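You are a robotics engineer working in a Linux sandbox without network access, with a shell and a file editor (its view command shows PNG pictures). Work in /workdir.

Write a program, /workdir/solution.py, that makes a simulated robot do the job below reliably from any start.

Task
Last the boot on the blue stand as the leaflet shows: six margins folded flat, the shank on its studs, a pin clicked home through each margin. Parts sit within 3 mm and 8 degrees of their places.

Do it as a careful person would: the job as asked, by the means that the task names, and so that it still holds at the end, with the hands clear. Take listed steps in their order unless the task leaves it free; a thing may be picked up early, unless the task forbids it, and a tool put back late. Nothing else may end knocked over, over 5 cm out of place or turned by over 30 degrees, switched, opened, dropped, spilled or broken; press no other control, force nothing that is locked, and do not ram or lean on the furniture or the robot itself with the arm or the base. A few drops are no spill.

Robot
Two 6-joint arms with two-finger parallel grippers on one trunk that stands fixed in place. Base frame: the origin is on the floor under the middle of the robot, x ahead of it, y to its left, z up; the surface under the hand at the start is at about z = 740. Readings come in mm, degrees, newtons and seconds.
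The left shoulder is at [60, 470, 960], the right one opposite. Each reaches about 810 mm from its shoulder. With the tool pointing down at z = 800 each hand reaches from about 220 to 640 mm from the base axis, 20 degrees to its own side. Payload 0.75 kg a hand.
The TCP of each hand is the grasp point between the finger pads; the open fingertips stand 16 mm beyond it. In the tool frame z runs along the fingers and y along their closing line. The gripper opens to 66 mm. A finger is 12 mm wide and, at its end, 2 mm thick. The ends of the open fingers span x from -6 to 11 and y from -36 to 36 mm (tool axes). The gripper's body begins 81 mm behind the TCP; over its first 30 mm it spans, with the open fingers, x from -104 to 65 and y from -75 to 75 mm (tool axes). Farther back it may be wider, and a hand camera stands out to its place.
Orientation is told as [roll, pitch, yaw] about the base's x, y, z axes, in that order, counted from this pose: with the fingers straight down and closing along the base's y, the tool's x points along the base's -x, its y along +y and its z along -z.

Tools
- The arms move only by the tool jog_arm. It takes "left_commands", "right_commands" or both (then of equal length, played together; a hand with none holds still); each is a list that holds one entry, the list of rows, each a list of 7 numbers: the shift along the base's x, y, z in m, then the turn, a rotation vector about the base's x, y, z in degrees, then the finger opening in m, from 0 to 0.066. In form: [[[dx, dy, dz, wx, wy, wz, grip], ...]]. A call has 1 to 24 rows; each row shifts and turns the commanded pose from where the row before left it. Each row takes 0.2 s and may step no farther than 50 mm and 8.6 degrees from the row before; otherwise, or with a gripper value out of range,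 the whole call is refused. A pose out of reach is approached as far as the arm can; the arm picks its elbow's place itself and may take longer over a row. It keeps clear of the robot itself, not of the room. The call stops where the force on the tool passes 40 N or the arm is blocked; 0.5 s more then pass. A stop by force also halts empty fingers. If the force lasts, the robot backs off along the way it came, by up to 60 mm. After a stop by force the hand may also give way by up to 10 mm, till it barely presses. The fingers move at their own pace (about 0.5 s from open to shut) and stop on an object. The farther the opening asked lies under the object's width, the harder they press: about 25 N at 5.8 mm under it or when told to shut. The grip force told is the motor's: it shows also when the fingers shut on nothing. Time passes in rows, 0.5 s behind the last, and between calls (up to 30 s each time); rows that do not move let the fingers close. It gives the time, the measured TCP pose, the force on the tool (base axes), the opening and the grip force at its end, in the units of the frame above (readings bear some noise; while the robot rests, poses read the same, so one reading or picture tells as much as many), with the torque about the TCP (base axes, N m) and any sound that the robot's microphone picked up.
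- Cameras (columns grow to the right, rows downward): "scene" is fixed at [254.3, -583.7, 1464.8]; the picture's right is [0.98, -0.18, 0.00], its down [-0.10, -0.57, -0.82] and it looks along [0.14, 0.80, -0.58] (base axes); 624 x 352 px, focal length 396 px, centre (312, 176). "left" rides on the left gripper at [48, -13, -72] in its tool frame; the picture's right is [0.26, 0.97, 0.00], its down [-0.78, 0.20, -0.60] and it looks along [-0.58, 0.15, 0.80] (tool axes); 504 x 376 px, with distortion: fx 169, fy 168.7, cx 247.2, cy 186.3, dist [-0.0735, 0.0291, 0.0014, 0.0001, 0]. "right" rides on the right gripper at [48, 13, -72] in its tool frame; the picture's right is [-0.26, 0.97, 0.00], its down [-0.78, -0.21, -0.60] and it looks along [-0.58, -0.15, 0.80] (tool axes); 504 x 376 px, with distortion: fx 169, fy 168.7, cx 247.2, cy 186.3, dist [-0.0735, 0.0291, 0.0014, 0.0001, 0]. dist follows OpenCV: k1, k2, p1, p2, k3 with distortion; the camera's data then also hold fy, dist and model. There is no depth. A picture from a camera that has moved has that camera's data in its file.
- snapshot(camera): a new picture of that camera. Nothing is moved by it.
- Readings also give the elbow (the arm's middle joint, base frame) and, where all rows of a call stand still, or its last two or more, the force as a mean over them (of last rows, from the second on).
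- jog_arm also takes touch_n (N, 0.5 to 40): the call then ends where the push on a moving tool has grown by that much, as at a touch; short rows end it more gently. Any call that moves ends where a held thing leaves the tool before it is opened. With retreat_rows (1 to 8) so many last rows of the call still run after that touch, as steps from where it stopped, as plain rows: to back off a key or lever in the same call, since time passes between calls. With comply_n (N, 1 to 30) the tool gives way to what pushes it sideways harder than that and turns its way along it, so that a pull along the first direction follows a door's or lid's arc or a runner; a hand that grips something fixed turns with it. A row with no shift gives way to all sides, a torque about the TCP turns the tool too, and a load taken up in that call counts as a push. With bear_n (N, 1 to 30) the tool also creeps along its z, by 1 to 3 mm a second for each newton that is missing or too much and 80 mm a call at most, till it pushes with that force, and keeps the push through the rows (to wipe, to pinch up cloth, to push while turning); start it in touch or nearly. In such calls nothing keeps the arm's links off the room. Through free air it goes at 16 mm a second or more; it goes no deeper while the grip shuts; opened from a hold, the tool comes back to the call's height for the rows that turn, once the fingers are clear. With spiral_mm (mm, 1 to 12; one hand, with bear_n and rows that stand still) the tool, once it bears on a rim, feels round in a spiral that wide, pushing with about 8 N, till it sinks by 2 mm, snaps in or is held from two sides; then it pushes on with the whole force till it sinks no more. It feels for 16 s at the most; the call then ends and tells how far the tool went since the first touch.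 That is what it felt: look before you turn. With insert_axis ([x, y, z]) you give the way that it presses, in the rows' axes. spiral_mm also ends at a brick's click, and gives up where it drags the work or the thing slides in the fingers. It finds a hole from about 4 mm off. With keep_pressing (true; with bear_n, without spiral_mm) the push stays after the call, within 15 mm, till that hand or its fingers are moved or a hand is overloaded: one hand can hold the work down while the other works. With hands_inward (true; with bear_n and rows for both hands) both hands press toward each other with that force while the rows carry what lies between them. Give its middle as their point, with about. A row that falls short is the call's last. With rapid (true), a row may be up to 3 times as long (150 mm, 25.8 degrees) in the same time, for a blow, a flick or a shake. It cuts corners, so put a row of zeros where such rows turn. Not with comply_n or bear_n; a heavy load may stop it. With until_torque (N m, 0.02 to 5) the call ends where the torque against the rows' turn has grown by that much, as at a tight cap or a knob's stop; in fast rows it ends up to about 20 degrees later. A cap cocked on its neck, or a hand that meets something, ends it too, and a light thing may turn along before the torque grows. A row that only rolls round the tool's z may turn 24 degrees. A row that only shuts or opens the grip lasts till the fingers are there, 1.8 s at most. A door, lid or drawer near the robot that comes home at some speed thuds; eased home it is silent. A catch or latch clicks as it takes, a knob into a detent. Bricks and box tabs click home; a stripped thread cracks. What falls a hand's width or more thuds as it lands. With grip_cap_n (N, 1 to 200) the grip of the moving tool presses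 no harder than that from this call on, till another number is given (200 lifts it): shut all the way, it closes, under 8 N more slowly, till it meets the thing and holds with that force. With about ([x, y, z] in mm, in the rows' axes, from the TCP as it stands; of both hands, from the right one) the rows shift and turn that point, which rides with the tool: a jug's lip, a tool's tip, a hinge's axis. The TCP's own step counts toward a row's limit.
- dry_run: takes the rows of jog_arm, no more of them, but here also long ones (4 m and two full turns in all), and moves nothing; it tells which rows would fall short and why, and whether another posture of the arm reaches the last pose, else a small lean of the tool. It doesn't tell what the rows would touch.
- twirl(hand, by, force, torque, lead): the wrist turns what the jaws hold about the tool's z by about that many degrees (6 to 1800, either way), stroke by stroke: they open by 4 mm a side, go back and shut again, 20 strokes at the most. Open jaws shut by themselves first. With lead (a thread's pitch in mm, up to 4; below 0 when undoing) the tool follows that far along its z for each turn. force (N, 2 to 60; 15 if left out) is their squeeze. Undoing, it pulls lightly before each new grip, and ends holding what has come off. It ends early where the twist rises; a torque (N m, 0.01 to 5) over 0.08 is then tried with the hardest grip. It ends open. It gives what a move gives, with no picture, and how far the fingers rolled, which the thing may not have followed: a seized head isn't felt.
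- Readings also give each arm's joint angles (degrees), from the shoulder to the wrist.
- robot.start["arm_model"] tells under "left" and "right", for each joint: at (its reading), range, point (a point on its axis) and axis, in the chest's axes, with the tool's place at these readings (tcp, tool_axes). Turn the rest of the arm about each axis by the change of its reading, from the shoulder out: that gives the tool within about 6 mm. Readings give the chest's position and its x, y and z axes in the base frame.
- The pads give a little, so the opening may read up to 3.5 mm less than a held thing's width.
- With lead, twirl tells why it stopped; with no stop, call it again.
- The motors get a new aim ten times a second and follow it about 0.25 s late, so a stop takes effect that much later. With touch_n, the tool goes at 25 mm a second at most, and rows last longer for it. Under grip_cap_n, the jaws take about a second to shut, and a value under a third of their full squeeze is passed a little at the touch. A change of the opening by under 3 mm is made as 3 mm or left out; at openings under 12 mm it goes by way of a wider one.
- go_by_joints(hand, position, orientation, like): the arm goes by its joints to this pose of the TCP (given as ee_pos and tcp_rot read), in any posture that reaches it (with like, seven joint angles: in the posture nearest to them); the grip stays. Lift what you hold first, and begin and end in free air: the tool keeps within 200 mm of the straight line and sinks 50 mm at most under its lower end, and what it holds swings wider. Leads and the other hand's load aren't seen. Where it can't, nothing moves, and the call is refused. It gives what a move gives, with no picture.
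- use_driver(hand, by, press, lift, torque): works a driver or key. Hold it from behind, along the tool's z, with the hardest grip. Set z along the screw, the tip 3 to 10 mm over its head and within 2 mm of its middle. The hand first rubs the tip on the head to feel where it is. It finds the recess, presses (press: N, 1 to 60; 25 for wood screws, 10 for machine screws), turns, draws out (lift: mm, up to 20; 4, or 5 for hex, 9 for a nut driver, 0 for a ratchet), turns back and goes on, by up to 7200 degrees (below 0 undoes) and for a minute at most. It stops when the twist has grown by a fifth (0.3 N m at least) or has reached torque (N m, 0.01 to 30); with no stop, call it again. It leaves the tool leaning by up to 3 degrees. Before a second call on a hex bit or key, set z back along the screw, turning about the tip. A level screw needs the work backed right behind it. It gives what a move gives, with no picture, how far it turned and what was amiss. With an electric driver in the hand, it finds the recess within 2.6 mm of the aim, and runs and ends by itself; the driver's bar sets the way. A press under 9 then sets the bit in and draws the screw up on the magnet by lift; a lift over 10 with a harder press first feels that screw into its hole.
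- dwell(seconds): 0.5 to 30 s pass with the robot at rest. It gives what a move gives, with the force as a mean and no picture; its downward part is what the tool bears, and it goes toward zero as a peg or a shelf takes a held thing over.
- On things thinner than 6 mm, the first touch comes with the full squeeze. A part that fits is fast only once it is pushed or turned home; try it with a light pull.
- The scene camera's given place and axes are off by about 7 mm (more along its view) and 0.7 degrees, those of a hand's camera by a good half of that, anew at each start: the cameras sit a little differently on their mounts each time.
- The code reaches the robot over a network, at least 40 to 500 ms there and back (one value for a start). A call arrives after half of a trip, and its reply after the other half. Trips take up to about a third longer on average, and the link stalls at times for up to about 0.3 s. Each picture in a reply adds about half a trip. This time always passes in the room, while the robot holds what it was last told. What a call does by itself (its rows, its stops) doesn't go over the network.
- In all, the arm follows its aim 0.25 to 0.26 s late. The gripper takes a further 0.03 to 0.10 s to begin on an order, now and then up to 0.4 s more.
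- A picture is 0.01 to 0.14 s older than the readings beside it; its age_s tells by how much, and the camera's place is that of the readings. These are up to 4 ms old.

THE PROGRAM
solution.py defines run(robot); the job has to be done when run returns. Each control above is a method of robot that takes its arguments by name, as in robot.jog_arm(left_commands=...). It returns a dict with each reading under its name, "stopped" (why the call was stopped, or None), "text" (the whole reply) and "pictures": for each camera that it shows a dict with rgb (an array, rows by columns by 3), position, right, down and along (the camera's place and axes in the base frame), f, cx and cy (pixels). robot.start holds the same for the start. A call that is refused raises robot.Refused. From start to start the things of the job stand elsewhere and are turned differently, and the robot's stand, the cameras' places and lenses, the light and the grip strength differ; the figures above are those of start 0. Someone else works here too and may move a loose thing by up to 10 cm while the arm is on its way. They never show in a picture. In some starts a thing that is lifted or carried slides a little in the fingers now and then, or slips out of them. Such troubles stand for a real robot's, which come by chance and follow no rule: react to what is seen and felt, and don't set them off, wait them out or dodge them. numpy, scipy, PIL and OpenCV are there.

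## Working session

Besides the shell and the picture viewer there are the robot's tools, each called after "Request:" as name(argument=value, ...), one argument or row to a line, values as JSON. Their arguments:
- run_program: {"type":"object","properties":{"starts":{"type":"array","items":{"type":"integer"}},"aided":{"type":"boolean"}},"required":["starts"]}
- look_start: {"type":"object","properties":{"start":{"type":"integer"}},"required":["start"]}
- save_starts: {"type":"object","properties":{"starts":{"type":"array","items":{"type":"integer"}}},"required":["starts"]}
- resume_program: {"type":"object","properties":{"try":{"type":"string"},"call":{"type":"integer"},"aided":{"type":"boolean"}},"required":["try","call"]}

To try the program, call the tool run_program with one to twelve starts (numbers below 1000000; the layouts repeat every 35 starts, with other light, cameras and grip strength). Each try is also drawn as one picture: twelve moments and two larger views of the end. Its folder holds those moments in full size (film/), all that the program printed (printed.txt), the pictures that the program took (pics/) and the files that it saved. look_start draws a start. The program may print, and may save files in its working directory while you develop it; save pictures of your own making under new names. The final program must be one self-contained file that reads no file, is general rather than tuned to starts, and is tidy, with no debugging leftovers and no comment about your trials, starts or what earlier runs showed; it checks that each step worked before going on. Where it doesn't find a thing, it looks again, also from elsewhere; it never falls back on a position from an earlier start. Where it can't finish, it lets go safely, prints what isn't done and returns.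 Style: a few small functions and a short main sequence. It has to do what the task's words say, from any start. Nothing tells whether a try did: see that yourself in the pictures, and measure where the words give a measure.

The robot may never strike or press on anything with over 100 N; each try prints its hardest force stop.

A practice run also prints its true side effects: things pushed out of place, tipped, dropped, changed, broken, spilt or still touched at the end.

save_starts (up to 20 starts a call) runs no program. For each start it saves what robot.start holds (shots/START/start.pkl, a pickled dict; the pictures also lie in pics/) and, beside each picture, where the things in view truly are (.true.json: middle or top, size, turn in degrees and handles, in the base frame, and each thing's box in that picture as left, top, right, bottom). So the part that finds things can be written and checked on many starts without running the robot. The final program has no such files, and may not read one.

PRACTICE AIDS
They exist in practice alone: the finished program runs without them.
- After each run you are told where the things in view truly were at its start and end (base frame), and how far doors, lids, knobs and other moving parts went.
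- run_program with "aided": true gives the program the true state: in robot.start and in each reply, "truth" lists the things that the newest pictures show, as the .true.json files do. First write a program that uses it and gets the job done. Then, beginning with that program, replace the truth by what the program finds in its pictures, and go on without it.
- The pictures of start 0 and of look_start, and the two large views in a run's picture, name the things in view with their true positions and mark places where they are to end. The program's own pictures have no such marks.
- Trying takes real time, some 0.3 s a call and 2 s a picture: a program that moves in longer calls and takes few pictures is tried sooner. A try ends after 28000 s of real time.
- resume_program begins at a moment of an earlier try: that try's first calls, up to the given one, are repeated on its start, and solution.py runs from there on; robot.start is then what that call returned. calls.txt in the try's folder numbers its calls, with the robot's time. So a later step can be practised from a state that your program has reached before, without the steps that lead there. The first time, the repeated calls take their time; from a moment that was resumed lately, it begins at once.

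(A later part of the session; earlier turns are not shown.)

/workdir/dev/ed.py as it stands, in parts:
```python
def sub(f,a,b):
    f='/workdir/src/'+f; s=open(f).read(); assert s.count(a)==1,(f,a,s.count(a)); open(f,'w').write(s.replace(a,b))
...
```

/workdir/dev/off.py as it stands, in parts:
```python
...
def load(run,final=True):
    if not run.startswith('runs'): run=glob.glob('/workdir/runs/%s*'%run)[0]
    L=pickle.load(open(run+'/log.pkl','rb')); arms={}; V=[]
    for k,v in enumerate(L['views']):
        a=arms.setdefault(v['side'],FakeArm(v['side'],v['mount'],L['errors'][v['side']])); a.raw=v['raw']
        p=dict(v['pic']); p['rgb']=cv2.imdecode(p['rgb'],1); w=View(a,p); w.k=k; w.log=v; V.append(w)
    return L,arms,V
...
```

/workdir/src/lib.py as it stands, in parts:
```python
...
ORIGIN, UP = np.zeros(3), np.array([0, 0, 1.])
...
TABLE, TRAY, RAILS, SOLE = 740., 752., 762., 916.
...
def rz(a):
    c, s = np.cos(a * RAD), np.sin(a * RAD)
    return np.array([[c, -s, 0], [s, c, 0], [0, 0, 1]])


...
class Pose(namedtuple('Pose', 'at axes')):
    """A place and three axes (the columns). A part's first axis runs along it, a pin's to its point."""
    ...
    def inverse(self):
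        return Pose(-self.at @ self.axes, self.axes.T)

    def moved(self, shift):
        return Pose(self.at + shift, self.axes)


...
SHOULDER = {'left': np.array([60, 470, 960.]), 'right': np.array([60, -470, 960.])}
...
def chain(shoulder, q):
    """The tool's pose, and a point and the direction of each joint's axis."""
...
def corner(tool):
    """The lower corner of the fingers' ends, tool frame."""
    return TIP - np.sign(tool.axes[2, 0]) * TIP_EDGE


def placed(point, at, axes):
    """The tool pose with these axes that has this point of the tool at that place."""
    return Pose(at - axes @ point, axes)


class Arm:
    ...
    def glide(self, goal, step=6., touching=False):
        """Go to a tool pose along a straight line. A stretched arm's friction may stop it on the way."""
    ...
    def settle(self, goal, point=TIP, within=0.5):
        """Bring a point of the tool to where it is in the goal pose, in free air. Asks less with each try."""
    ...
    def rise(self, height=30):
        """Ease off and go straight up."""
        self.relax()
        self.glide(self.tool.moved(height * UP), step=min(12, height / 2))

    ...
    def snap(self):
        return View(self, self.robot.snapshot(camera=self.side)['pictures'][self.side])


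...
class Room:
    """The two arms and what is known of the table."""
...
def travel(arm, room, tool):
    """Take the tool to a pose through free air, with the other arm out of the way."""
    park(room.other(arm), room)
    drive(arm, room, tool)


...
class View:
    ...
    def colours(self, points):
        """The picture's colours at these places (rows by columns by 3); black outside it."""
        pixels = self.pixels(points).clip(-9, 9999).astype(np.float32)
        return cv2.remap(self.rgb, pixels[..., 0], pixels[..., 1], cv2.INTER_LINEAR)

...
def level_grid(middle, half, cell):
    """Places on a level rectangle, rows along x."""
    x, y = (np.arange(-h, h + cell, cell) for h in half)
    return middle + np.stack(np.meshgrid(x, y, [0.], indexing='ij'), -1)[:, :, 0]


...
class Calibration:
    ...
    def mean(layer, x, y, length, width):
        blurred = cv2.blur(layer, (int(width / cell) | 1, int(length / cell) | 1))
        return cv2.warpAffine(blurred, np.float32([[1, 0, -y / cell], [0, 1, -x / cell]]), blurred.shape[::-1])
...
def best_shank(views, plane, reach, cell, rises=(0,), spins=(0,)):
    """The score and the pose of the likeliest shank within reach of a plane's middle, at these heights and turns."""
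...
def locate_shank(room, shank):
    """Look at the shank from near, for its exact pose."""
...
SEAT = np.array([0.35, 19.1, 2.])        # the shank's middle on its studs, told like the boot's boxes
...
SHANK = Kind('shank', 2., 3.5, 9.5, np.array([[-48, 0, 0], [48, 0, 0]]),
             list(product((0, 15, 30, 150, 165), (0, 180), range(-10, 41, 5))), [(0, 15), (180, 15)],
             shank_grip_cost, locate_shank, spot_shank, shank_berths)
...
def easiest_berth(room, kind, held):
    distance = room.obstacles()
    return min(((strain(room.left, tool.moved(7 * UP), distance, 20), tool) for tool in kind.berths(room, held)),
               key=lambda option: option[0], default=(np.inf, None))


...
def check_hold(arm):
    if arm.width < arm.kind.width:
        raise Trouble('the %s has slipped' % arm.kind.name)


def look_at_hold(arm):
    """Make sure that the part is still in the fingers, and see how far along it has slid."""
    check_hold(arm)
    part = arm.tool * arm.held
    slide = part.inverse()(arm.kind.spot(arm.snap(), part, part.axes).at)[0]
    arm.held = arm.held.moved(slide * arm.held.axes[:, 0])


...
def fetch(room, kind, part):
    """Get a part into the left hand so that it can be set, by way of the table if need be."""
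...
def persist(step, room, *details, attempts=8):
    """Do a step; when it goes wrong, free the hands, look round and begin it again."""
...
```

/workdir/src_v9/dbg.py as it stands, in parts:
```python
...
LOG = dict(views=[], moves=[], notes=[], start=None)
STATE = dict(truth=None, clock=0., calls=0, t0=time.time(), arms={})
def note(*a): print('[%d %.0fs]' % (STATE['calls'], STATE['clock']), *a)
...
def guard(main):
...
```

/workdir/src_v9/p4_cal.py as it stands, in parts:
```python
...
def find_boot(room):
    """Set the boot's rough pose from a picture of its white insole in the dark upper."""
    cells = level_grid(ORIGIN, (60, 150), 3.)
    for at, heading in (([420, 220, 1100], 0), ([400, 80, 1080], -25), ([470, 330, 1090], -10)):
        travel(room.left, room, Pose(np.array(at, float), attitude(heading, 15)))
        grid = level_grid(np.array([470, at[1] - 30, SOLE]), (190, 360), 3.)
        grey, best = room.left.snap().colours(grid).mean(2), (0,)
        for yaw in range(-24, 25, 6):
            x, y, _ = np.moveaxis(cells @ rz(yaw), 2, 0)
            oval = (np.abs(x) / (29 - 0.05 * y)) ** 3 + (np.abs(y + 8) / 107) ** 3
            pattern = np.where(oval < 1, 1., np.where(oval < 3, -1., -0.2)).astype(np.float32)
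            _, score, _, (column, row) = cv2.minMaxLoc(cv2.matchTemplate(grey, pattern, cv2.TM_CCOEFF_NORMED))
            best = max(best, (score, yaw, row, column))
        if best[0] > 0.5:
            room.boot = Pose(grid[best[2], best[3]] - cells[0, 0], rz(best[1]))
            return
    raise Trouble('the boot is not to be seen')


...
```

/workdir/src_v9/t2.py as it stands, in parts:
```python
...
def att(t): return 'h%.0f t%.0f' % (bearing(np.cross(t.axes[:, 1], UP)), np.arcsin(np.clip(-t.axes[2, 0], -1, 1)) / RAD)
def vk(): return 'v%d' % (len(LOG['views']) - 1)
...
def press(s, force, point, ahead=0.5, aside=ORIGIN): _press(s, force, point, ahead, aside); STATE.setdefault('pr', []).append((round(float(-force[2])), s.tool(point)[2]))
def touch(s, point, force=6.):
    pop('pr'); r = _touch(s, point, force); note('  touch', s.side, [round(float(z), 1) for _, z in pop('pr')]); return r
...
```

View /workdir/v/a.png

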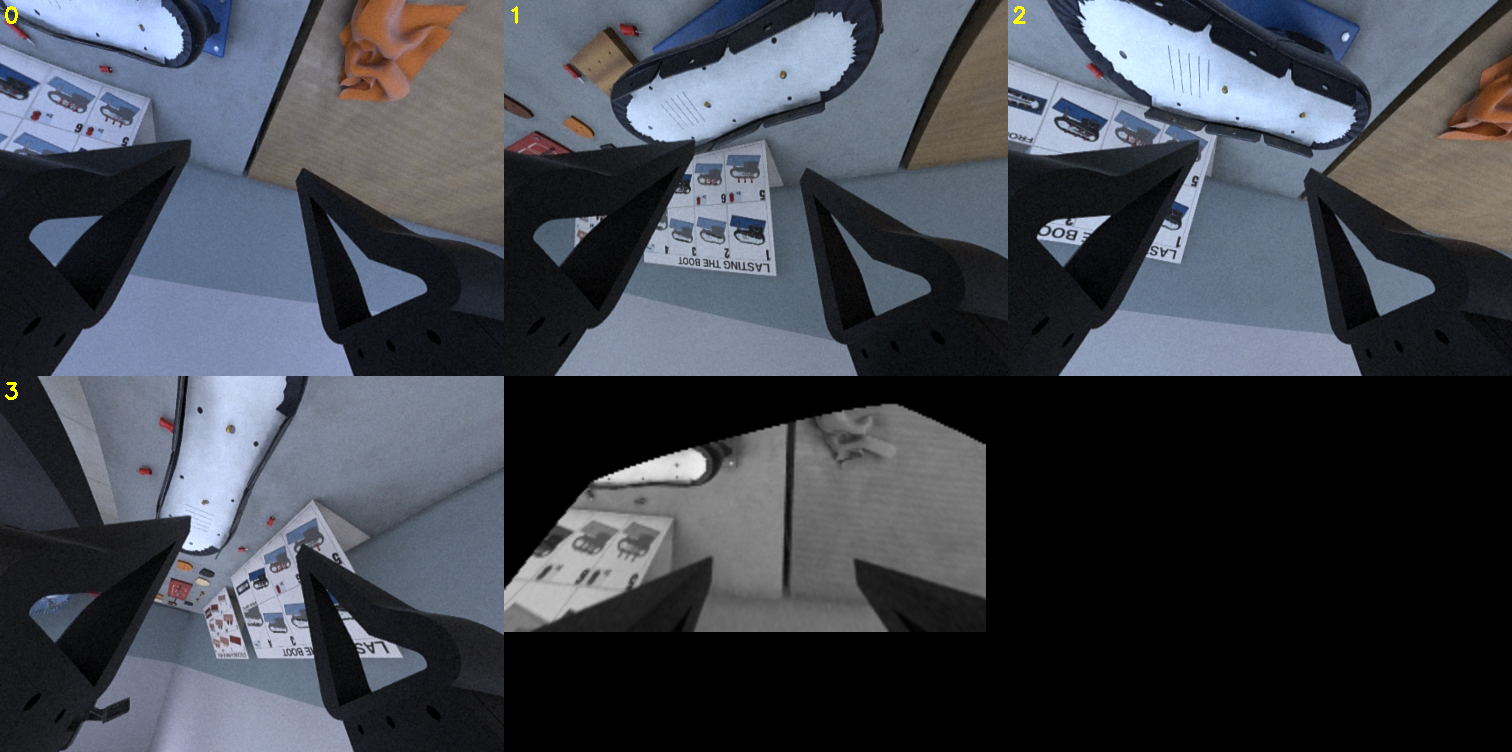

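```bash
cd /workdir && cat > dev/g5.py <<'EOF'
from off import *
ims=[]
for d in sorted(glob.glob('/workdir/runs/03[789]*')+glob.glob('/workdir/runs/04*')):
    try: L,arms,V=load(d.split('/')[-1])
    except Exception: continue
    T=[t for v in L['views'] for t in (v['truth'] or []) if t['name']=='near waist margin' and t.get('now',0)>60]
    if not T or 'boot' not in L: continue
    true=np.array(T[0]['centre'][:2])+[33,1]; boot=Pose(*L['boot'])
    for v in V:
        if v.log['by'].startswith('look_at_hold'):
            S=[t for t in v.log['truth'] if 'shank' in t['name']]
            if S and abs(S[0]['centre'][2]-919)>3:
                tool=chain(SHOULDER['left']+v.arm.error[12:], v.raw+v.arm.error[:6])[0]
                c=boot(np.array(S[0]['centre'])-np.r_[true,SOLE]-UP)
                loc=tool.inverse()(c); tip=tool(corner(tool))
                print(d[-14:], v.k, 'w%.1f'%v.log['width'], 'in tool',loc.round(1),'over corner %.1f'%(c[2]-tip[2]), 'tilt',S[0]['tilt'],'yaw',S[0]['yaw'])
                break
EOF
cd dev && python g5.py; cat ../runs/045_start1044/printed.txt; ls ../runs/045_start1044/pics | grep png | tr '\n' ' '
```

```text
s/037_start193 56 w11.9 in tool [ 3.4  0.  16.1] over corner 1.1 tilt 0 yaw -90.0
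s/037_start247 76 w11.7 in tool [ 1.9 -0.4 16.3] over corner 1.4 tilt 1 yaw -91.0
s/037_start344 35 w12.0 in tool [ 4.6  0.2 13.7] over corner 3.3 tilt 2 yaw 91.0
s/037_start364 38 w11.9 in tool [ 4.4  1.1 12.7] over corner 4.7 tilt 2 yaw 91.0
s/037_start378 59 w11.8 in tool [ 1.6 -0.4 14.9] over corner 3.9 tilt 1 yaw -89.0
s/037_start379 36 w11.8 in tool [ 4.6  0.4 14.3] over corner 2.6 tilt 4 yaw 90.0
s/037_start385 35 w12.0 in tool [ 2.9  0.2 14.4] over corner 3.8 tilt 2 yaw 89.0
s/037_start404 131 w11.8 in tool [ 0.  -0.2 15.8] over corner 3.7 tilt 1 yaw -90.0
s/037_start439 90 w11.8 in tool [ 2.5 -0.6 16.7] over corner 1.8 tilt 2 yaw -90.0
s/037_start542 87 w11.8 in tool [ 4.4 -0.7 16.7] over corner 0.7 tilt 0 yaw -90.0
s/037_start577 71 w11.7 in tool [ 5.1 -0.3 16.9] over corner 0.2 tilt 1 yaw -90.0
s/038_start474 128 w11.9 in tool [ 1.5 -0.3 17.9] over corner 0.5 tilt 2 yaw 89.0
s/038_start509 86 w11.9 in tool [ 0.1  0.3 15.7] over corner 3.8 tilt 1 yaw -90.0
s/038_start613 117 w11.8 in tool [ 3.9 -0.7 16.4] over corner 1.1 tilt 1 yaw -90.0
s/038_start632 93 w11.9 in tool [ 3.7  0.2 14.8] over corner 2.4 tilt 1 yaw -90.0
s/038_start639 32 w11.8 in tool [ 4.8 -0.2 13.7] over corner 3.4 tilt 3 yaw 90.0
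s/038_start647 71 w11.7 in tool [ 3.2  0.4 16.9] over corner 0.9 tilt 0 yaw -90.0
s/038_start653 35 w11.9 in tool [ 2.  -0.  17.4] over corner 0.8 tilt 2 yaw 89.0
s/038_start657 35 w11.7 in tool [ 0.6 -0.6 17.4] over corner 1.1 tilt 1 yaw 90.0
s/038_start659 35 w11.8 in tool [ 3.9  0.7 12.6] over corner 4.5 tilt 2 yaw 90.0
s/038_start682 86 w11.8 in tool [ 3.6 -0.4 16.5] over corner 1.2 tilt 1 yaw 90.0
s/038_start717 71 w11.8 in tool [ 2.4 -0.1 17.1] over corner 1.0 tilt 0 yaw -91.0
s/039_start700 35 w11.9 in tool [ 2.   1.  15.2] over corner 3.6 tilt 2 yaw 93.0
s/039_start701 50 w11.8 in tool [ 4.   0.1 13.3] over corner 3.5 tilt 2 yaw 90.0
s/039_start703 35 w11.9 in tool [ 1.6 -0.3 16.6] over corner 1.3 tilt 1 yaw -90.0
s/039_start704 35 w11.9 in tool [ 2.9 -0.6 17.2] over corner 1.3 tilt 1 yaw -94.0
s/039_start705 35 w11.6 in tool [ 3.8  0.4 16.5] over corner 1.1 tilt 1 yaw -90.0
s/039_start706 39 w11.9 in tool [ 2.1  0.3 15.7] over corner 1.4 tilt 1 yaw -90.0
s/039_start707 35 w11.8 in tool [ 2.7 -0.5 17.1] over corner 0.9 tilt 1 yaw -90.0
s/039_start708 39 w11.7 in tool [ 3.3 -0.  15.9] over corner 1.0 tilt 0 yaw -90.0
s/039_start710 38 w11.8 in tool [ 3.3 -0.9 15.3] over corner 1.6 tilt 1 yaw -90.0
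s/039_start711 38 w12.1 in tool [ 4.8  0.2 15.6] over corner 1.6 tilt 1 yaw 89.0
s/039_start712 32 w11.9 in tool [ 1.7 -0.5 16.5] over corner 2.5 tilt 2 yaw 90.0
s/039_start713 35 w11.9 in tool [ 4.1  0.1 13.7] over corner 3.6 tilt 1 yaw 90.0
/043_start1028 35 w11.9 in tool [ 3.8 -0.1 14.4] over corner 3.1 tilt 2 yaw 91.0
/043_start1031 32 w11.6 in tool [ 3.1 -0.  17.2] over corner 0.8 tilt 2 yaw 91.0
s/043_start117 32 w11.8 in tool [ 1.4  0.4 14.3] over corner 4.6 tilt 1 yaw 91.0
s/043_start364 38 w11.9 in tool [ 3.1  0.1 15.3] over corner 3.0 tilt 1 yaw 90.0
s/043_start385 35 w12.0 in tool [ 2.5 -0.2 14.8] over corner 3.7 tilt 2 yaw 91.0
s/043_start639 32 w11.8 in tool [ 4.5 -0.2 13.3] over corner 3.9 tilt 3 yaw 90.0
s/043_start710 38 w11.8 in tool [ 0.4 -0.2 15.3] over corner 2.0 tilt 0 yaw -89.0
s/043_start711 38 w12.1 in tool [ 3.4 -0.2 15.6] over corner 2.0 tilt 1 yaw 89.0
/044_start1028 35 w11.9 in tool [ 3.8  0.5 14.3] over corner 3.2 tilt 1 yaw 90.0
/044_start1031 32 w11.9 in tool [ 4.5  0.4 15.2] over corner 2.2 tilt 3 yaw 91.0
s/044_start117 32 w11.9 in tool [ 1.9  0.2 16.3] over corner 2.7 tilt 2 yaw 93.0
s/044_start364 38 w11.9 in tool [ 1.8  0.1 14. ] over corner 4.7 tilt 2 yaw 91.0
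s/044_start639 32 w11.8 in tool [ 2.6 -0.1 13.6] over corner 4.3 tilt 2 yaw 90.0
s/044_start711 38 w12.1 in tool [ 4.   0.  16.5] over corner 1.0 tilt 1 yaw 90.0
/046_start1040 32 w12.0 in tool [ 2.1  0.6 13.9] over corner 4.6 tilt 1 yaw 91.0
/046_start1044 35 w11.9 in tool [ 4.4  0.  13.1] over corner 3.9 tilt 2 yaw 90.0
/046_start1049 61 w11.7 in tool [ 3.7  0.2 17.2] over corner 0.5 tilt 1 yaw -90.0
set_pin, attempt 1: a pin is not plain to see
set_pin, attempt 1: the pin has slipped
000_left.png 000_right.png 000_scene.png 003_left.png 006_left.png 008_left.png 011_left.png 013_left.png 016_left.png 018_left.png 021_left.png 023_left.png 026_left.png 028_left.png 031_left.png 033_left.png 036_left.png 038_left.png 041_left.png 043_left.png 047_right.png 050_right.png 052_right.png 055_right.png 057_right.png 060_right.png 063_right.png 065_right.png 068_right.png 070_right.png 109_left.png 149_left.png 151_left.png 154_left.png 157_left.png 182_left.png 184_left.png 187_left.png 198_left.png 227_left.png 229_left.png 231_left.png 234_left.png 238_left.png 247_left.png 249_left.png 251_left.png 253_left.png 255_left.png 257_left.png 260_left.png 262_left.png 264_left.png 267_right.png 269_right.png 271_right.png 274_right.png 279_left.png 283_left.png 286_left.png 302_left.png 310_left.png 321_left.png 324_left.png 327_left.png 341_left.png 353_left.png 367_right.png 370_right.png 374_left.png 395_left.png 398_left.png 401_left.png 418_left.png 426_left.png 436_left.png 439_left.png 442_left.png 468_left.png 471_left.png 475_left.png 486_left.png 495_left.png 508_left.png 510_left.png 512_left.png 573_left.png 575_left.png 578_left.png 580_left.png 582_left.png 584_left.png 586_left.png 588_left.png 590_left.png 593_right.png 595_right.png 597_right.png 599_right.png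 602_left.png 606_left.png 608_left.png 631_left.png 635_left.png 639_left.png 654_left.png 662_left.png 675_left.png 677_left.png 680_left.png 716_left.png 726_left.png 733_left.png 735_left.png 737_left.png 
```

View /workdir/runs/045_start1044/film.png

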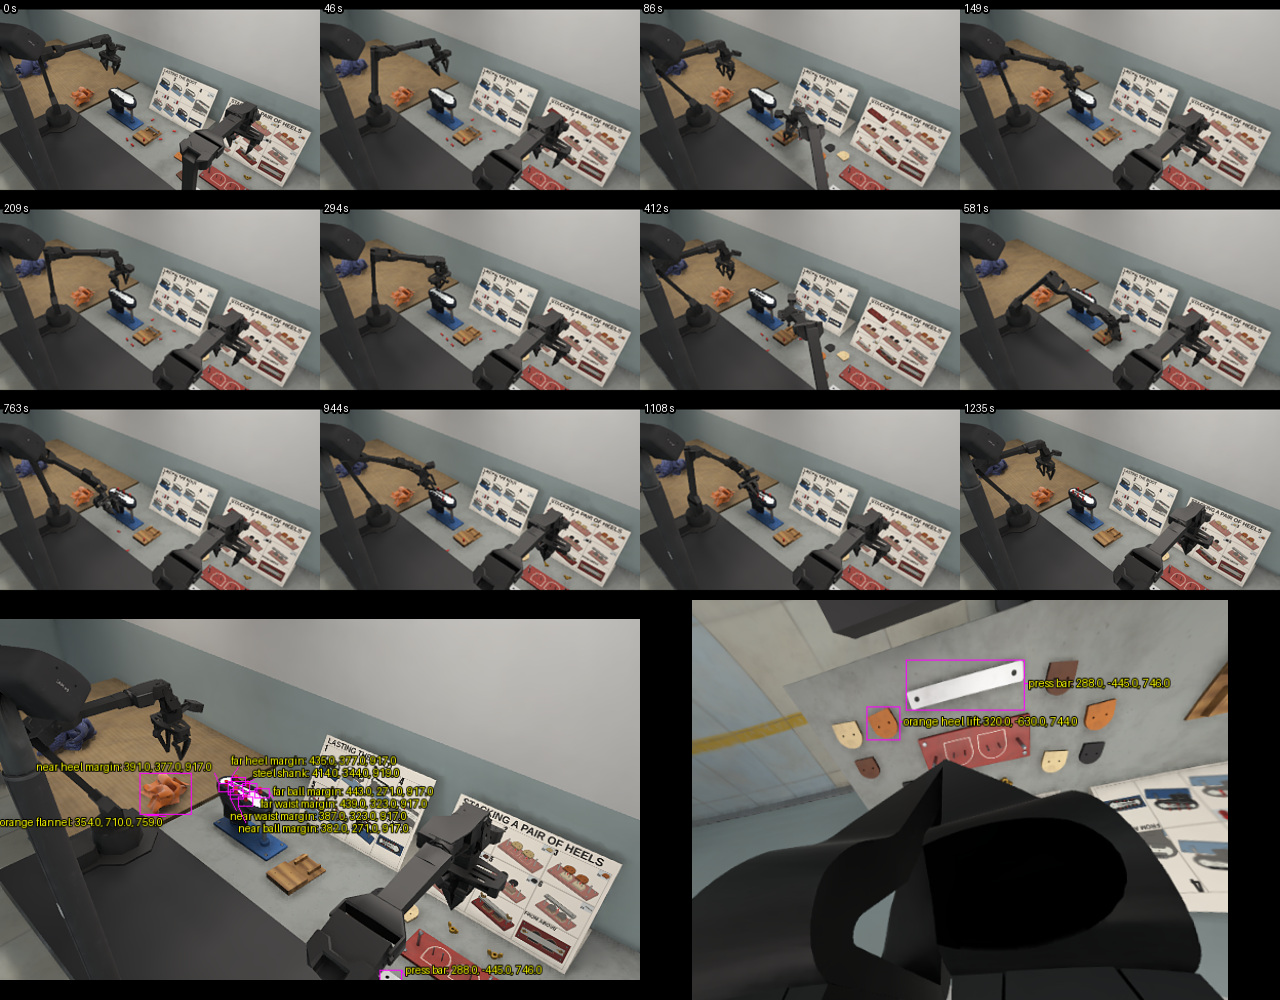

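```bash
cd /workdir && cat > dev/g6.py <<'EOF'
from off import *
import json
def cover(views, boot):
    out=[]
    for side in (-4.5,4.5):
        pts=boot(SEAT+np.array([[[side,y,0] for y in np.arange(-42,43,4.)]]))
        white=boot(np.array([[[x,y,0] for x in (-8,8) for y in (-88,-80)]]))
        r=[]
        for v in views:
            g=v.colours(pts).mean(2)[0]; w=np.median(v.colours(white).mean(2)); r.append((np.median(g),w))
        r=np.array(r); out.append(r[:,0]/r[:,1].max())
    return np.array(out)
def judge(views,boot):
    seat = Pose(boot(SEAT), boot.axes @ rz(-90))
    score, seen = best_shank(views, seat, (8, 8), 0.5, range(8), range(-6, 7, 2))
    s2, _ = best_shank(views, seat, (2, 1.5), 0.5, range(2), range(-2, 3, 2))
    return '%.2f %.2f'%(score,s2), seat.inverse()(seen.at).round(1), cover(views,boot).ravel()
if __name__=='__main__':
  for d in sorted(glob.glob('/workdir/runs/03[3-9]*')+glob.glob('/workdir/runs/04*')):
    try: L,arms,V=load(d.split('/')[-1])
    except Exception: continue
    if 'boot' not in L: continue
    boot=Pose(*L['boot'])
    ks=[v.k for v in V if v.log['by']=='look<boot_views']
    for k in ks:
        if V[k-1].log['by'].startswith('look_at_hold') and k+2<len(V):
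            S=[t for j in range(3) for t in V[k+j].log['truth'] or [] if 'shank' in t['name']]
            before=[t for t in V[k-1].log['truth'] or [] if 'shank' in t['name']]
            if S and before and before[0]['centre'][2]>921: print(d[-14:],k,*judge(V[k:k+3],boot),S[0]['centre'][2],S[0]['tilt'])
EOF
cd dev && python g6.py; cat ../runs/045_start1040/pics/319_left.json | head -c 900
```

```text
s/033_start107 68 2.26 2.26 [ 0.  -0.5  0. ] [0.56 0.44 0.4  0.43 0.52 0.5 ] 919.0 0
s/033_start122 52 2.29 2.29 [0.5 0.  0. ] [0.79 0.37 0.38 0.54 0.43 0.46] 919.0 0
s/033_start123 52 2.37 2.37 [0. 0. 0.] [0.53 0.4  0.42 0.44 0.46 0.51] 919.0 0
s/033_start124 100 2.28 2.28 [-0.5 -1.   0. ] [0.39 0.34 0.36 0.48 0.4  0.47] 919.0 0
s/033_start128 36 2.25 2.25 [-0.5 -0.5  0. ] [0.59 0.32 0.49 0.85 0.49 0.59] 919.0 0
ns/033_start93 52 2.04 2.04 [-1.  -1.5  1. ] [0.47 0.35 0.33 0.73 0.41 0.45] 919.0 0
s/034_start106 33 2.21 2.21 [ 0.  -0.5  0. ] [0.38 0.38 0.4  0.25 0.47 0.5 ] 919.0 0
s/034_start114 33 2.19 2.19 [0. 0. 0.] [0.45 0.52 0.42 0.36 0.58 0.5 ] 919.0 0
s/034_start114 53 2.32 2.32 [-1. -1.  1.] [0.44 0.45 0.43 0.37 0.54 0.55] 919.0 0
s/034_start117 33 2.36 2.36 [-0.5  0.   0. ] [0.65 0.67 0.52 0.37 0.72 0.62] 919.0 0
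s/034_start132 36 2.42 2.42 [0. 0. 0.] [0.53 0.52 0.42 0.29 0.54 0.49] 919.0 0
s/034_start133 54 2.15 2.15 [-0.5 -0.5  0. ] [0.58 0.59 0.46 0.46 0.57 0.56] 919.0 0
s/034_start157 52 2.21 2.21 [-0.5 -0.5  0. ] [0.81 0.37 0.4  0.48 0.44 0.53] 919.0 0
s/034_start159 68 2.49 2.49 [ 0.5 -0.   0. ] [0.58 0.44 0.42 0.37 0.47 0.49] 919.0 0
s/034_start163 36 2.23 2.23 [-0.5 -0.   0. ] [0.7  0.41 0.39 0.6  0.46 0.49] 919.0 0
s/037_start193 57 2.29 2.29 [0. 0. 0.] [0.55 0.51 0.45 0.58 0.59 0.56] 919.0 0
s/037_start193 83 2.27 2.27 [-0.   0.5  0. ] [0.63 0.49 0.46 0.52 0.54 0.55] 919.0 0
s/037_start193 103 2.21 2.21 [ 0.  -0.5  0. ] [0.51 0.5  0.47 0.47 0.58 0.6 ] 919.0 0
s/037_start193 126 2.20 2.20 [-1. -1.  0.] [0.47 0.5  0.43 0.67 0.57 0.64] 919.0 0
s/037_start193 146 2.34 2.34 [-0.5  0.   0. ] [0.55 0.51 0.47 0.52 0.59 0.56] 919.0 0
s/037_start193 166 2.31 2.31 [-0.5  0.   0. ] [0.61 0.51 0.42 0.56 0.57 0.52] 919.0 0
s/037_start193 186 2.31 2.31 [-1. -0.  0.] [0.53 0.51 0.39 0.6  0.56 0.55] 919.0 0
s/037_start193 206 2.37 2.37 [-0.5  0.   0. ] [0.55 0.51 0.43 0.52 0.58 0.59] 919.0 0
s/037_start247 77 1.87 1.87 [ 0.  -0.5  0. ] [0.59 0.6  0.6  0.58 0.62 0.75] 919.0 0
s/037_start344 36 2.07 2.07 [-0.5  0.   0. ] [0.54 0.51 0.31 0.34 0.47 0.42] 919.0 0
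s/037_start364 39 2.56 2.56 [0.5 0.  0. ] [0.43 0.49 0.4  0.37 0.55 0.48] 919.0 0
s/037_start378 60 2.17 2.17 [-0.5 -1.   0. ] [0.35 0.46 0.36 0.48 0.47 0.48] 919.0 0
s/037_start379 37 2.29 2.29 [-0.5  0.   0. ] [0.44 0.56 0.39 0.32 0.5  0.49] 919.0 0
s/037_start385 36 2.48 2.48 [0. 0. 0.] [0.44 0.45 0.33 0.36 0.46 0.46] 919.0 0
s/037_start404 132 2.33 2.33 [-0.5 -0.5  1. ] [0.49 0.37 0.34 0.41 0.44 0.42] 919.0 0
s/037_start439 91 2.19 2.19 [-0.5  0.   0. ] [0.71 0.44 0.47 0.47 0.53 0.55] 919.0 0
s/037_start542 88 2.31 2.31 [-0.  -0.5  1. ] [0.71 0.34 0.43 0.53 0.45 0.53] 919.0 0
s/037_start577 73 2.34 2.34 [0. 0. 0.] [0.6  0.39 0.36 0.49 0.45 0.44] 919.0 0
s/038_start474 130 2.53 2.53 [-0.5 -0.5  0. ] [0.4  0.29 0.37 0.49 0.35 0.47] 919.0 0
s/038_start509 87 2.47 2.47 [-0.5  0.   0. ] [0.57 0.39 0.42 0.42 0.47 0.51] 919.0 0
s/038_start613 118 2.36 2.36 [ 0.  -0.5  0. ] [0.45 0.51 0.44 0.47 0.51 0.53] 919.0 0
s/038_start632 94 2.25 2.25 [-1.  0.  0.] [0.62 0.64 0.56 0.51 0.65 0.68] 919.0 0
s/038_start639 33 2.45 2.45 [0.5 0.  0. ] [0.5  0.58 0.45 0.38 0.6  0.54] 919.0 0
s/038_start647 72 2.32 2.32 [-0.5  0.   0. ] [0.75 0.35 0.37 0.48 0.42 0.46] 919.0 0
s/038_start653 36 2.09 2.09 [-0.5 -1.   0. ] [0.53 0.24 0.34 0.76 0.39 0.44] 919.0 0
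s/038_start657 36 2.31 2.31 [ 0.5 -0.5  1. ] [0.58 0.48 0.41 0.39 0.51 0.48] 919.0 0
s/038_start659 36 2.48 2.48 [ 0.5 -0.5  0. ] [0.45 0.42 0.26 0.3  0.46 0.39] 919.0 0
s/038_start682 87 2.28 2.28 [ 0.  -0.5  1. ] [0.7  0.35 0.43 0.5  0.45 0.5 ] 919.0 0
s/038_start717 72 2.46 2.46 [0. 0. 0.] [0.64 0.38 0.41 0.55 0.47 0.5 ] 919.0 0
s/039_start700 36 2.56 2.56 [-0.5  0.   0. ] [0.52 0.49 0.4  0.37 0.48 0.48] 919.0 0
s/039_start701 51 2.34 2.34 [-0.5  0.   0. ] [0.49 0.51 0.43 0.3  0.47 0.5 ] 919.0 0
s/039_start703 36 2.34 2.34 [ 0.5 -1.   0. ] [0.4  0.32 0.32 0.49 0.41 0.45] 919.0 0
s/039_start704 37 2.35 2.35 [-0.5 -1.   0. ] [0.56 0.51 0.42 0.58 0.56 0.58] 919.0 0
s/039_start705 36 2.28 2.28 [ 0. -1.  0.] [0.36 0.45 0.32 0.47 0.42 0.42] 919.0 0
s/039_start706 40 2.14 2.14 [ 0. -1.  1.] [0.46 0.45 0.36 0.45 0.48 0.48] 919.0 0
s/039_start707 36 2.12 2.12 [ 0.5 -0.5  0. ] [0.6  0.31 0.39 0.77 0.43 0.52] 919.0 0
s/039_start708 40 2.35 2.35 [-0.5 -0.5  0. ] [0.58 0.54 0.42 0.43 0.55 0.52] 919.0 0
s/039_start710 39 2.31 2.31 [-0.5  0.   0. ] [0.5  0.53 0.4  0.44 0.55 0.48] 919.0 0
s/039_start711 39 2.11 2.11 [-1.  -1.5  0. ] [0.33 0.33 0.28 0.53 0.38 0.4 ] 919.0 0
s/039_start712 33 2.07 2.07 [ 0.5 -0.5  0. ] [0.53 0.51 0.46 0.35 0.53 0.55] 919.0 0
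s/039_start713 36 2.59 2.59 [0.5 0.  0. ] [0.62 0.58 0.47 0.41 0.54 0.56] 919.0 0
/043_start1028 36 2.08 2.08 [-0.  -0.5  0. ] [0.57 0.51 0.42 0.39 0.49 0.55] 919.0 0
/043_start1031 34 2.57 2.57 [-0.5 -1.5  0. ] [0.47 0.44 0.4  0.44 0.51 0.5 ] 919.0 0
s/043_start117 33 2.23 2.23 [-0.5 -1.   0. ] [0.49 0.55 0.41 0.35 0.65 0.62] 919.0 0
s/043_start364 39 2.53 2.53 [-0.5 -0.5  0. ] [0.41 0.44 0.46 0.44 0.45 0.56] 919.0 0
s/043_start385 40 0.97 0.97 [-0.5  1.   0. ] [0.86 0.94 0.95 0.86 0.97 0.97] 742.0 0
s/043_start385 57 2.51 2.51 [-0.5 -0.   0. ] [0.41 0.47 0.35 0.36 0.48 0.44] 919.0 0
s/043_start639 33 2.34 2.34 [-1. -1.  0.] [0.48 0.44 0.42 0.5  0.52 0.58] 919.0 0
s/043_start710 39 2.30 2.30 [ 0. -1.  0.] [0.42 0.37 0.31 0.49 0.42 0.43] 919.0 0
s/043_start711 39 2.32 2.32 [-0.  -0.5  0. ] [0.53 0.42 0.36 0.37 0.46 0.45] 919.0 0
/044_start1028 36 2.07 2.07 [-0.5 -0.5  0. ] [0.52 0.44 0.38 0.39 0.49 0.53] 919.0 0
/044_start1031 33 2.56 2.56 [-0.5  0.   0. ] [0.5  0.5  0.41 0.38 0.49 0.5 ] 919.0 0
s/044_start117 37 0.64 0.64 [-0.5  0.5  0. ] [0.84 1.   1.01 0.76 1.   1.01] 742.0 0
s/044_start117 54 2.10 2.10 [ 0.  -1.5  0. ] [0.41 0.48 0.42 0.39 0.6  0.64] 919.0 0
s/044_start364 39 2.52 2.52 [0.5 0.  0. ] [0.45 0.44 0.44 0.38 0.51 0.52] 919.0 0
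s/044_start639 33 2.20 2.20 [-0.  -0.5  0. ] [0.49 0.53 0.43 0.44 0.56 0.53] 919.0 0
s/044_start711 39 2.26 2.26 [ 0.5 -0.5  0. ] [0.54 0.41 0.39 0.31 0.45 0.47] 919.0 0
/046_start1040 33 1.42 0.93 [-1.  5.  3.] [0.67 0.79 0.84 0.37 0.27 0.44] 922.0 28
/046_start1040 53 2.60 2.60 [-0.5  0.   0. ] [0.41 0.46 0.39 0.32 0.48 0.48] 919.0 0
/046_start1044 36 2.09 2.09 [-0.5 -0.5  0. ] [0.5  0.52 0.35 0.31 0.54 0.47] 919.0 0
/046_start1049 62 2.00 2.00 [-0.5 -0.5  0. ] [0.68 0.37 0.38 0.59 0.44 0.47] 919.0 0
{"position": [405.7, 269.1, 1050.3], "right": [0.9041, 0.4199, -0.0793], "down": [0.3674, -0.6689, 0.6462], "along": [0.2183, -0.6133, -0.759], "f": 169.0, "cx": 247.2, "cy": 186.3, "fy": 168.7, "dist": [-0.0735, 0.0291, 0.0014, 0.0001, 0], "model": "radial", "age_s": 0.101}
```

```bash
cd /workdir && cat > src/t6.py <<'EOF'


# experiment: does a to-and-fro push tell a seated shank from one on the stud tips?
def true_shank(arm):
    arm.snap(); T = [t for t in STATE['truth'] or [] if 'shank' in t['name']]
    return '%s z%.0f t%s' % (vk(), T[0]['centre'][2], T[0]['tilt']) if T else '-'
def trial(room):
    arm = room.left
    fetch(room, SHANK, locate_shank(room, room.shank))
    _, berth = easiest_berth(room, arm.kind, arm.held)
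    home = berth(arm.held.at); along, across = room.boot.axes[:, 1], room.boot.axes[:, 0]
    travel(arm, room, berth.moved(27 * UP))
    look_at_hold(arm)
    note('EXP hold', att(berth), arm.held.at.round(1), 'corner %.1f' % (berth(corner(berth))[2] - SOLE))
    for a, b in ((0, 0), (3, 0), (-3, 0), (0, 2.5), (0, -2.5), (1.5, 1.5), (-1.5, -1.5), (-1.5, 1.5), (1.5, -1.5), (0, 0)):
        point = arm.held.at
        over = placed(point, home + a * along + b * across + 9 * UP, berth.axes)
        arm.glide(over.moved(UP), step=4); arm.settle(over, point, 0.7)
        arm.glide(placed(point, over(point) - 5 * UP, arm.tool.axes), step=2, touching=True)
        d = arm.touch(point, 5.) - home[2]
        t0 = true_shank(arm); at = [arm.tool(point) - home]
        for s in (1, -1, 1):
            arm.press(5 * s * along - 4 * UP, point, ahead=1.); at.append(arm.tool(point) - home)
        t1 = true_shank(arm)
        note('EXP', (a, b), 'd%.1f' % d, t0, '|', ' '.join('%.1f,%.1f,%.1f' % (p @ along, p @ across, p[2]) for p in at), '|', t1, 'w%.1f' % arm.width)
        arm.rise(7); check_hold(arm); look_at_hold(arm)
def main(robot):
    room = Room(robot)
    persist(prepare, room, attempts=3)
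    persist(fold_side, room, [0, 1, 2]); persist(fold_side, room, [3, 4, 5]); room.folded = True
    LOG['boot'] = tuple(room.boot)
    trial(room)
run = guard(main)
EOF
cat > dev/e_a.py <<'EOF'
from ed import *
sub('p4_cal.py','''    """Set the boot's rough pose from a picture of its white insole in the dark upper."""
    cells = level_grid(ORIGIN, (60, 150), 3.)
''','''    """Set the boot's rough pose from its white insole in the dark upper, in a picture that shows all of it."""
    cells = level_grid(ORIGIN, (60, 150), 3.)
''')
EOF
./mk.sh src/t2.py src/t6.py
```

```text
(no output)
```

Request:
run_program(
  starts=[1040,385,117,364,1028,639,701,711,1031,1044],
  aided=true,
)

```text
start 1040: the program ran to its end; ended at 438 s after 306 calls; force stops 0; side effects: lasting shank is still touched; picture: runs/047_start1040/film.png
truly, at the start (base frame, mm): steel shank middle [443.0, -20.0, 762.0], turned -90.0 degrees; red lasting pin middle [399.0, 37.0, 747.0], turned 15.0 degrees; red lasting pin middle [363.0, -136.0, 746.0], turned -159.0 degrees; red lasting pin middle [268.0, -78.0, 746.0], turned -54.0 degrees; red lasting pin middle [487.0, -135.0, 746.0], turned 120.0 degrees; red lasting pin middle [298.0, 111.0, 746.0], turned 109.0 degrees; red lasting pin middle [270.0, 195.0, 746.0], turned 91.0 degrees; near ball margin middle [374.0, 171.0, 926.0], turned to 77.9 degrees (shut 0.0, open 80.0); near waist margin middle [380.0, 224.0, 926.0], turned to 75.9 degrees (shut 0.0, open 80.0); near heel margin middle [384.0, 277.0, 926.0], turned to 77.1 degrees (shut 0.0, open 80.0); far ball margin middle [450.0, 171.0, 926.0], turned to 76.6 degrees (shut 0.0, open 80.0); far waist margin middle [446.0, 224.0, 926.0],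 turned to 74.1 degrees (shut 0.0, open 80.0); far heel margin middle [442.0, 277.0, 926.0], turned to 74.5 degrees (shut 0.0, open 80.0); pin block middle [398.0, -20.0, 750.0], turned -90.0 degrees; orange heel lift middle [410.0, -270.0, 744.0], turned -88.0 degrees; brown heel lift middle [319.0, -360.0, 744.0], turned -100.0 degrees
truly, at the end (base frame, mm): steel shank middle [416.0, 251.0, 932.0], turned 91.0 degrees; red lasting pin middle [399.0, 37.0, 747.0], turned 15.0 degrees; red lasting pin middle [363.0, -136.0, 746.0], turned -159.0 degrees; red lasting pin middle [268.0, -78.0, 746.0], turned -54.0 degrees; red lasting pin middle [487.0, -135.0, 746.0], turned 120.0 degrees; red lasting pin middle [270.0, 195.0, 746.0], turned 91.0 degrees; far waist margin middle [439.0, 223.0, 917.0], turned to -0.0 degrees (shut 0.0, open 80.0); far heel margin middle [435.0, 277.0, 917.0], turned to -0.0 degrees (shut 0.0, open 80.0); near waist margin middle [387.0, 223.0, 917.0], turned to -0.0 degrees (shut 0.0, open 80.0); near heel margin middle [391.0, 277.0, 917.0], turned to -0.0 degrees (shut 0.0, open 80.0); far ball margin middle [443.0, 171.0, 917.0], turned to -0.0 degrees (shut 0.0, open 80.0); near ball margin middle [382.0, 171.0, 917.0], turned to -0.0 degrees (shut 0.0, open 80.0); press bar middle [288.0, -545.0, 746.0], turned -90.0 degrees; lasting leaflet middle [644.0, 51.0, 873.0], turned -85.0 degrees; brown heel lift middle [319.0, -360.0, 744.0], turned -100.0 degrees; pin block middle [398.0, -20.0, 750.0], turned -90.0 degrees
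truly, parts that move: near ball margin turns from 0 (shut) to 80 (open) degrees: 77.9 at the start, -0 to 77.9 on the way, -0 at the end; near waist margin turns from 0 (shut) to 80 (open) degrees: 75.9 at the start, -0 to 75.9 on the way, -0 at the end; near heel margin turns from 0 (shut) to 80 (open) degrees: 77.1 at the start, -0 to 77.1 on the way, -0 at the end; far ball margin turns from 0 (shut) to 80 (open) degrees: 76.6 at the start, -0 to 76.6 on the way, -0 at the end; far waist margin turns from 0 (shut) to 80 (open) degrees: 74.1 at the start, -0 to 74.1 on the way, -0 at the end; far heel margin turns from 0 (shut) to 80 (open) degrees: 74.5 at the start, -0 to 74.5 on the way, -0 at the end
8 e1
[271 403s] spot_shank v56 by [0. 0. 0.]
[280 413s]   touch left [919.8, 919.7]
[285 417s] EXP (1.5, -1.5) d1.7 v57 z925 t0 | 2.8,-1.8,1.7 11.2,-0.2,1.8 9.3,-1.3,1.8 17.8,0.9,2.0 | v58 z925 t1 w12.0
[288 420s]   best_shank 1 0.67 [408.6 271.3 926.4] y90 e2
[288 420s] spot_shank v59 by [0. 0. 0.]
[298 431s]   touch left [919.6, 919.6]
[303 435s] EXP (0, 0) d1.6 v60 z925 t1 | 0.1,-1.1,1.6 6.8,2.6,1.7 -0.9,-0.4,1.7 6.9,2.8,1.8 | v61 z925 t1 w12.0
[306 438s]   best_shank 1 0.90 [411.4 246.5 927.4] y90 e1
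[306 438s] spot_shank v62 by [0. 0. 0.]
[306 438s] END real 302 s, cpu 17 s, 63 pictures

start 385: the program ran to its end; ended at 471 s after 293 calls; force stops 0; side effects: lasting shank is still touched; picture: runs/047_start385/film.png
truly, at the start (base frame, mm): steel shank middle [493.0, 30.0, 762.0], turned -90.0 degrees; red lasting pin middle [311.0, 7.0, 746.0], turned 83.0 degrees; red lasting pin middle [574.0, 115.0, 746.0], turned -91.0 degrees; red lasting pin middle [384.0, -57.0, 746.0], turned 104.0 degrees; red lasting pin middle [323.0, 118.0, 746.0], turned -60.0 degrees; red lasting pin middle [454.0, -105.0, 746.0], turned -177.0 degrees; red lasting pin middle [297.0, 186.0, 746.0], turned 150.0 degrees; near heel margin middle [434.0, 327.0, 926.0], turned to 77.1 degrees (shut 0.0, open 80.0); far heel margin middle [492.0, 327.0, 926.0], turned to 74.5 degrees (shut 0.0, open 80.0); near waist margin middle [430.0, 274.0, 926.0], turned to 75.9 degrees (shut 0.0, open 80.0); far waist margin middle [496.0, 274.0, 926.0], turned to 74.1 degrees (shut 0.0, open 80.0); near ball margin middle [424.0, 221.0, 926.0], turned to 77.9 degrees (shut 0.0, open 80.0); far ball margin middle [500.0, 221.0, 926.0], turned to 76.6 degrees (shut 0.0, open 80.0); press bar middle [338.0, -495.0, 746.0], turned -90.0 degrees; brown heel lift middle [369.0, -310.0, 744.0], turned -100.0 degrees; brass wing nut middle [578.0, -435.0, 750.0], turned -110.0 degrees
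truly, at the end (base frame, mm): steel shank middle [461.0, 295.0, 931.0], turned 90.0 degrees; red lasting pin middle [311.0, 7.0, 746.0], turned 83.0 degrees; red lasting pin middle [574.0, 115.0, 746.0], turned -91.0 degrees; red lasting pin middle [384.0, -57.0, 746.0], turned 104.0 degrees; red lasting pin middle [323.0, 118.0, 746.0], turned -60.0 degrees; red lasting pin middle [454.0, -105.0, 746.0], turned -177.0 degrees; red lasting pin middle [297.0, 186.0, 746.0], turned 150.0 degrees; near waist margin middle [437.0, 273.0, 917.0], turned to -0.0 degrees (shut 0.0, open 80.0); far waist margin middle [489.0, 273.0, 918.0], turned to 0.0 degrees (shut 0.0, open 80.0); near heel margin middle [441.0, 327.0, 917.0], turned to -0.0 degrees (shut 0.0, open 80.0); far heel margin middle [485.0, 327.0, 917.0], turned to -0.0 degrees (shut 0.0, open 80.0); near ball margin middle [432.0, 221.0, 917.0], turned to -0.0 degrees (shut 0.0, open 80.0); far ball margin middle [493.0, 221.0, 917.0], turned to -0.0 degrees (shut 0.0, open 80.0); press bar middle [338.0, -495.0, 746.0], turned -90.0 degrees; pin block middle [448.0, 30.0, 750.0], turned -90.0 degrees; brown heel lift middle [369.0, -310.0, 744.0], turned -100.0 degrees
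truly, parts that move: near heel margin turns from 0 (shut) to 80 (open) degrees: 77.1 at the start, -0 to 77.1 on the way, -0 at the end; far heel margin turns from 0 (shut) to 80 (open) degrees: 74.5 at the start, -0 to 74.5 on the way, -0 at the end; near waist margin turns from 0 (shut) to 80 (open) degrees: 75.9 at the start, -0 to 75.9 on the way, -0 at the end; far waist margin turns from 0 (shut) to 80 (open) degrees: 74.1 at the start, -0 to 74.1 on the way, 0 at the end; near ball margin turns from 0 (shut) to 80 (open) degrees: 77.9 at the start, -0 to 77.9 on the way, -0 at the end; far ball margin turns from 0 (shut) to 80 (open) degrees: 76.6 at the start, -0 to 76.6 on the way, -0 at the end
5s] spot_shank v56 by [2.5 0.5 0. ]
[268 443s]   touch left [921.2, 920.9]
[273 448s] EXP (1.5, -1.5) d2.9 v57 z924 t0 | 1.2,-1.9,2.9 6.2,-0.7,2.7 3.2,-1.6,2.7 6.2,-0.6,2.6 | v58 z924 t0 w12.0
[276 451s]   best_shank 1 1.70 [464.9 296.5 926.8] y90 e-1
[276 451s] spot_shank v59 by [-3.5  0.5  0. ]
[285 462s]   touch left [920.7, 920.7]
[290 467s] EXP (0, 0) d2.7 v60 z924 t1 | 0.5,-0.7,2.7 2.4,0.1,2.7 0.0,-1.1,2.9 2.7,-1.1,2.6 | v61 z924 t0 w12.0
[293 470s]   best_shank 1 1.71 [462.7 300.9 926.8] y90 e1
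[293 470s] spot_shank v62 by [4.  0.5 0. ]
[293 470s] END real 317 s, cpu 17 s, 63 pictures

start 117: the program ran to its end; ended at 432 s after 315 calls; force stops 0; side effects: lasting shank is still touched; picture: runs/047_start117/film.png
truly, at the start (base frame, mm): steel shank middle [443.0, -20.0, 762.0], turned -90.0 degrees; red lasting pin middle [289.0, 163.0, 746.0], turned 158.0 degrees; red lasting pin middle [514.0, -17.0, 746.0], turned 94.0 degrees; red lasting pin middle [301.0, -75.0, 746.0], turned -44.0 degrees; red lasting pin middle [288.0, 69.0, 746.0], turned 20.0 degrees; red lasting pin middle [418.0, 38.0, 747.0], turned 110.0 degrees; red lasting pin middle [318.0, -177.0, 746.0], turned -125.0 degrees; near ball margin middle [374.0, 171.0, 926.0], turned to 77.9 degrees (shut 0.0, open 80.0); near waist margin middle [380.0, 224.0, 926.0], turned to 75.9 degrees (shut 0.0, open 80.0); near heel margin middle [384.0, 277.0, 926.0], turned to 77.1 degrees (shut 0.0, open 80.0); far ball margin middle [450.0, 171.0, 926.0], turned to 76.6 degrees (shut 0.0, open 80.0); far waist margin middle [446.0, 224.0, 926.0], turned to 74.1 degrees (shut 0.0, open 80.0); far heel margin middle [442.0, 277.0, 926.0], turned to 74.5 degrees (shut 0.0, open 80.0); pin block middle [398.0, -20.0, 750.0], turned -90.0 degrees; orange heel lift middle [410.0, -270.0, 744.0], turned -88.0 degrees; lasting leaflet middle [664.0, 129.0, 873.0], turned -86.0 degrees
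truly, at the end (base frame, mm): steel shank middle [420.0, 261.0, 930.0], turned 91.0 degrees; red lasting pin middle [301.0, -75.0, 746.0], turned -44.0 degrees; red lasting pin middle [418.0, 37.0, 747.0], turned 104.0 degrees; red lasting pin middle [318.0, -177.0, 746.0], turned -125.0 degrees; far heel margin middle [435.0, 277.0, 917.0], turned to -0.0 degrees (shut 0.0, open 80.0); near heel margin middle [391.0, 277.0, 917.0], turned to -0.0 degrees (shut 0.0, open 80.0); far waist margin middle [439.0, 223.0, 917.0], turned to -0.0 degrees (shut 0.0, open 80.0); near waist margin middle [387.0, 223.0, 917.0], turned to -0.0 degrees (shut 0.0, open 80.0); far ball margin middle [443.0, 171.0, 917.0], turned to -0.0 degrees (shut 0.0, open 80.0); near ball margin middle [382.0, 171.0, 917.0], turned to -0.0 degrees (shut 0.0, open 80.0); lasting leaflet middle [664.0, 129.0, 873.0], turned -86.0 degrees; press bar middle [288.0, -545.0, 746.0], turned -90.0 degrees; brown heel lift middle [319.0, -360.0, 744.0], turned -100.0 degrees; pin block middle [398.0, -20.0, 750.0], turned -90.0 degrees; orange heel lift middle [410.0, -270.0, 744.0], turned -88.0 degrees; brass wing nut middle [528.0, -485.0, 750.0], turned -110.0 degrees
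truly, parts that move: near ball margin turns from 0 (shut) to 80 (open) degrees: 77.9 at the start, -0 to 77.9 on the way, -0 at the end; near waist margin turns from 0 (shut) to 80 (open) degrees: 75.9 at the start, -0 to 75.9 on the way, -0 at the end; near heel margin turns from 0 (shut) to 80 (open) degrees: 77.1 at the start, -0 to 77.1 on the way, -0 at the end; far ball margin turns from 0 (shut) to 80 (open) degrees: 76.6 at the start, -0 to 76.6 on the way, -0 at the end; far waist margin turns from 0 (shut) to 80 (open) degrees: 74.1 at the start, -0 to 74.1 on the way, -0 at the end; far heel margin turns from 0 (shut) to 80 (open) degrees: 74.5 at the start, -0 to 74.5 on the way, -0 at the end
 v59 by [-3.5  0.5 -0. ]
[294 415s]   touch left [921.8, 920.2, 920.2]
[299 419s] EXP (1.5, -1.5) d2.2 v60 z922 t4 | 1.2,-1.1,2.2 1.2,-1.3,2.3 -0.2,-1.6,2.1 1.0,-0.8,2.1 | v61 z922 t4 w11.8
[302 421s]   best_shank 1 1.48 [410.8 241.6 927.9] y90 e-1
[302 421s] spot_shank v62 by [-3.   0.5 -0. ]
[307 426s]   touch left [922.1, 922.0]
[312 430s] EXP (0, 0) d4.0 v63 z924 t2 | -0.2,-0.2,4.0 7.3,3.0,3.8 5.6,2.7,3.6 14.8,6.7,3.2 | v64 z924 t3 w11.8
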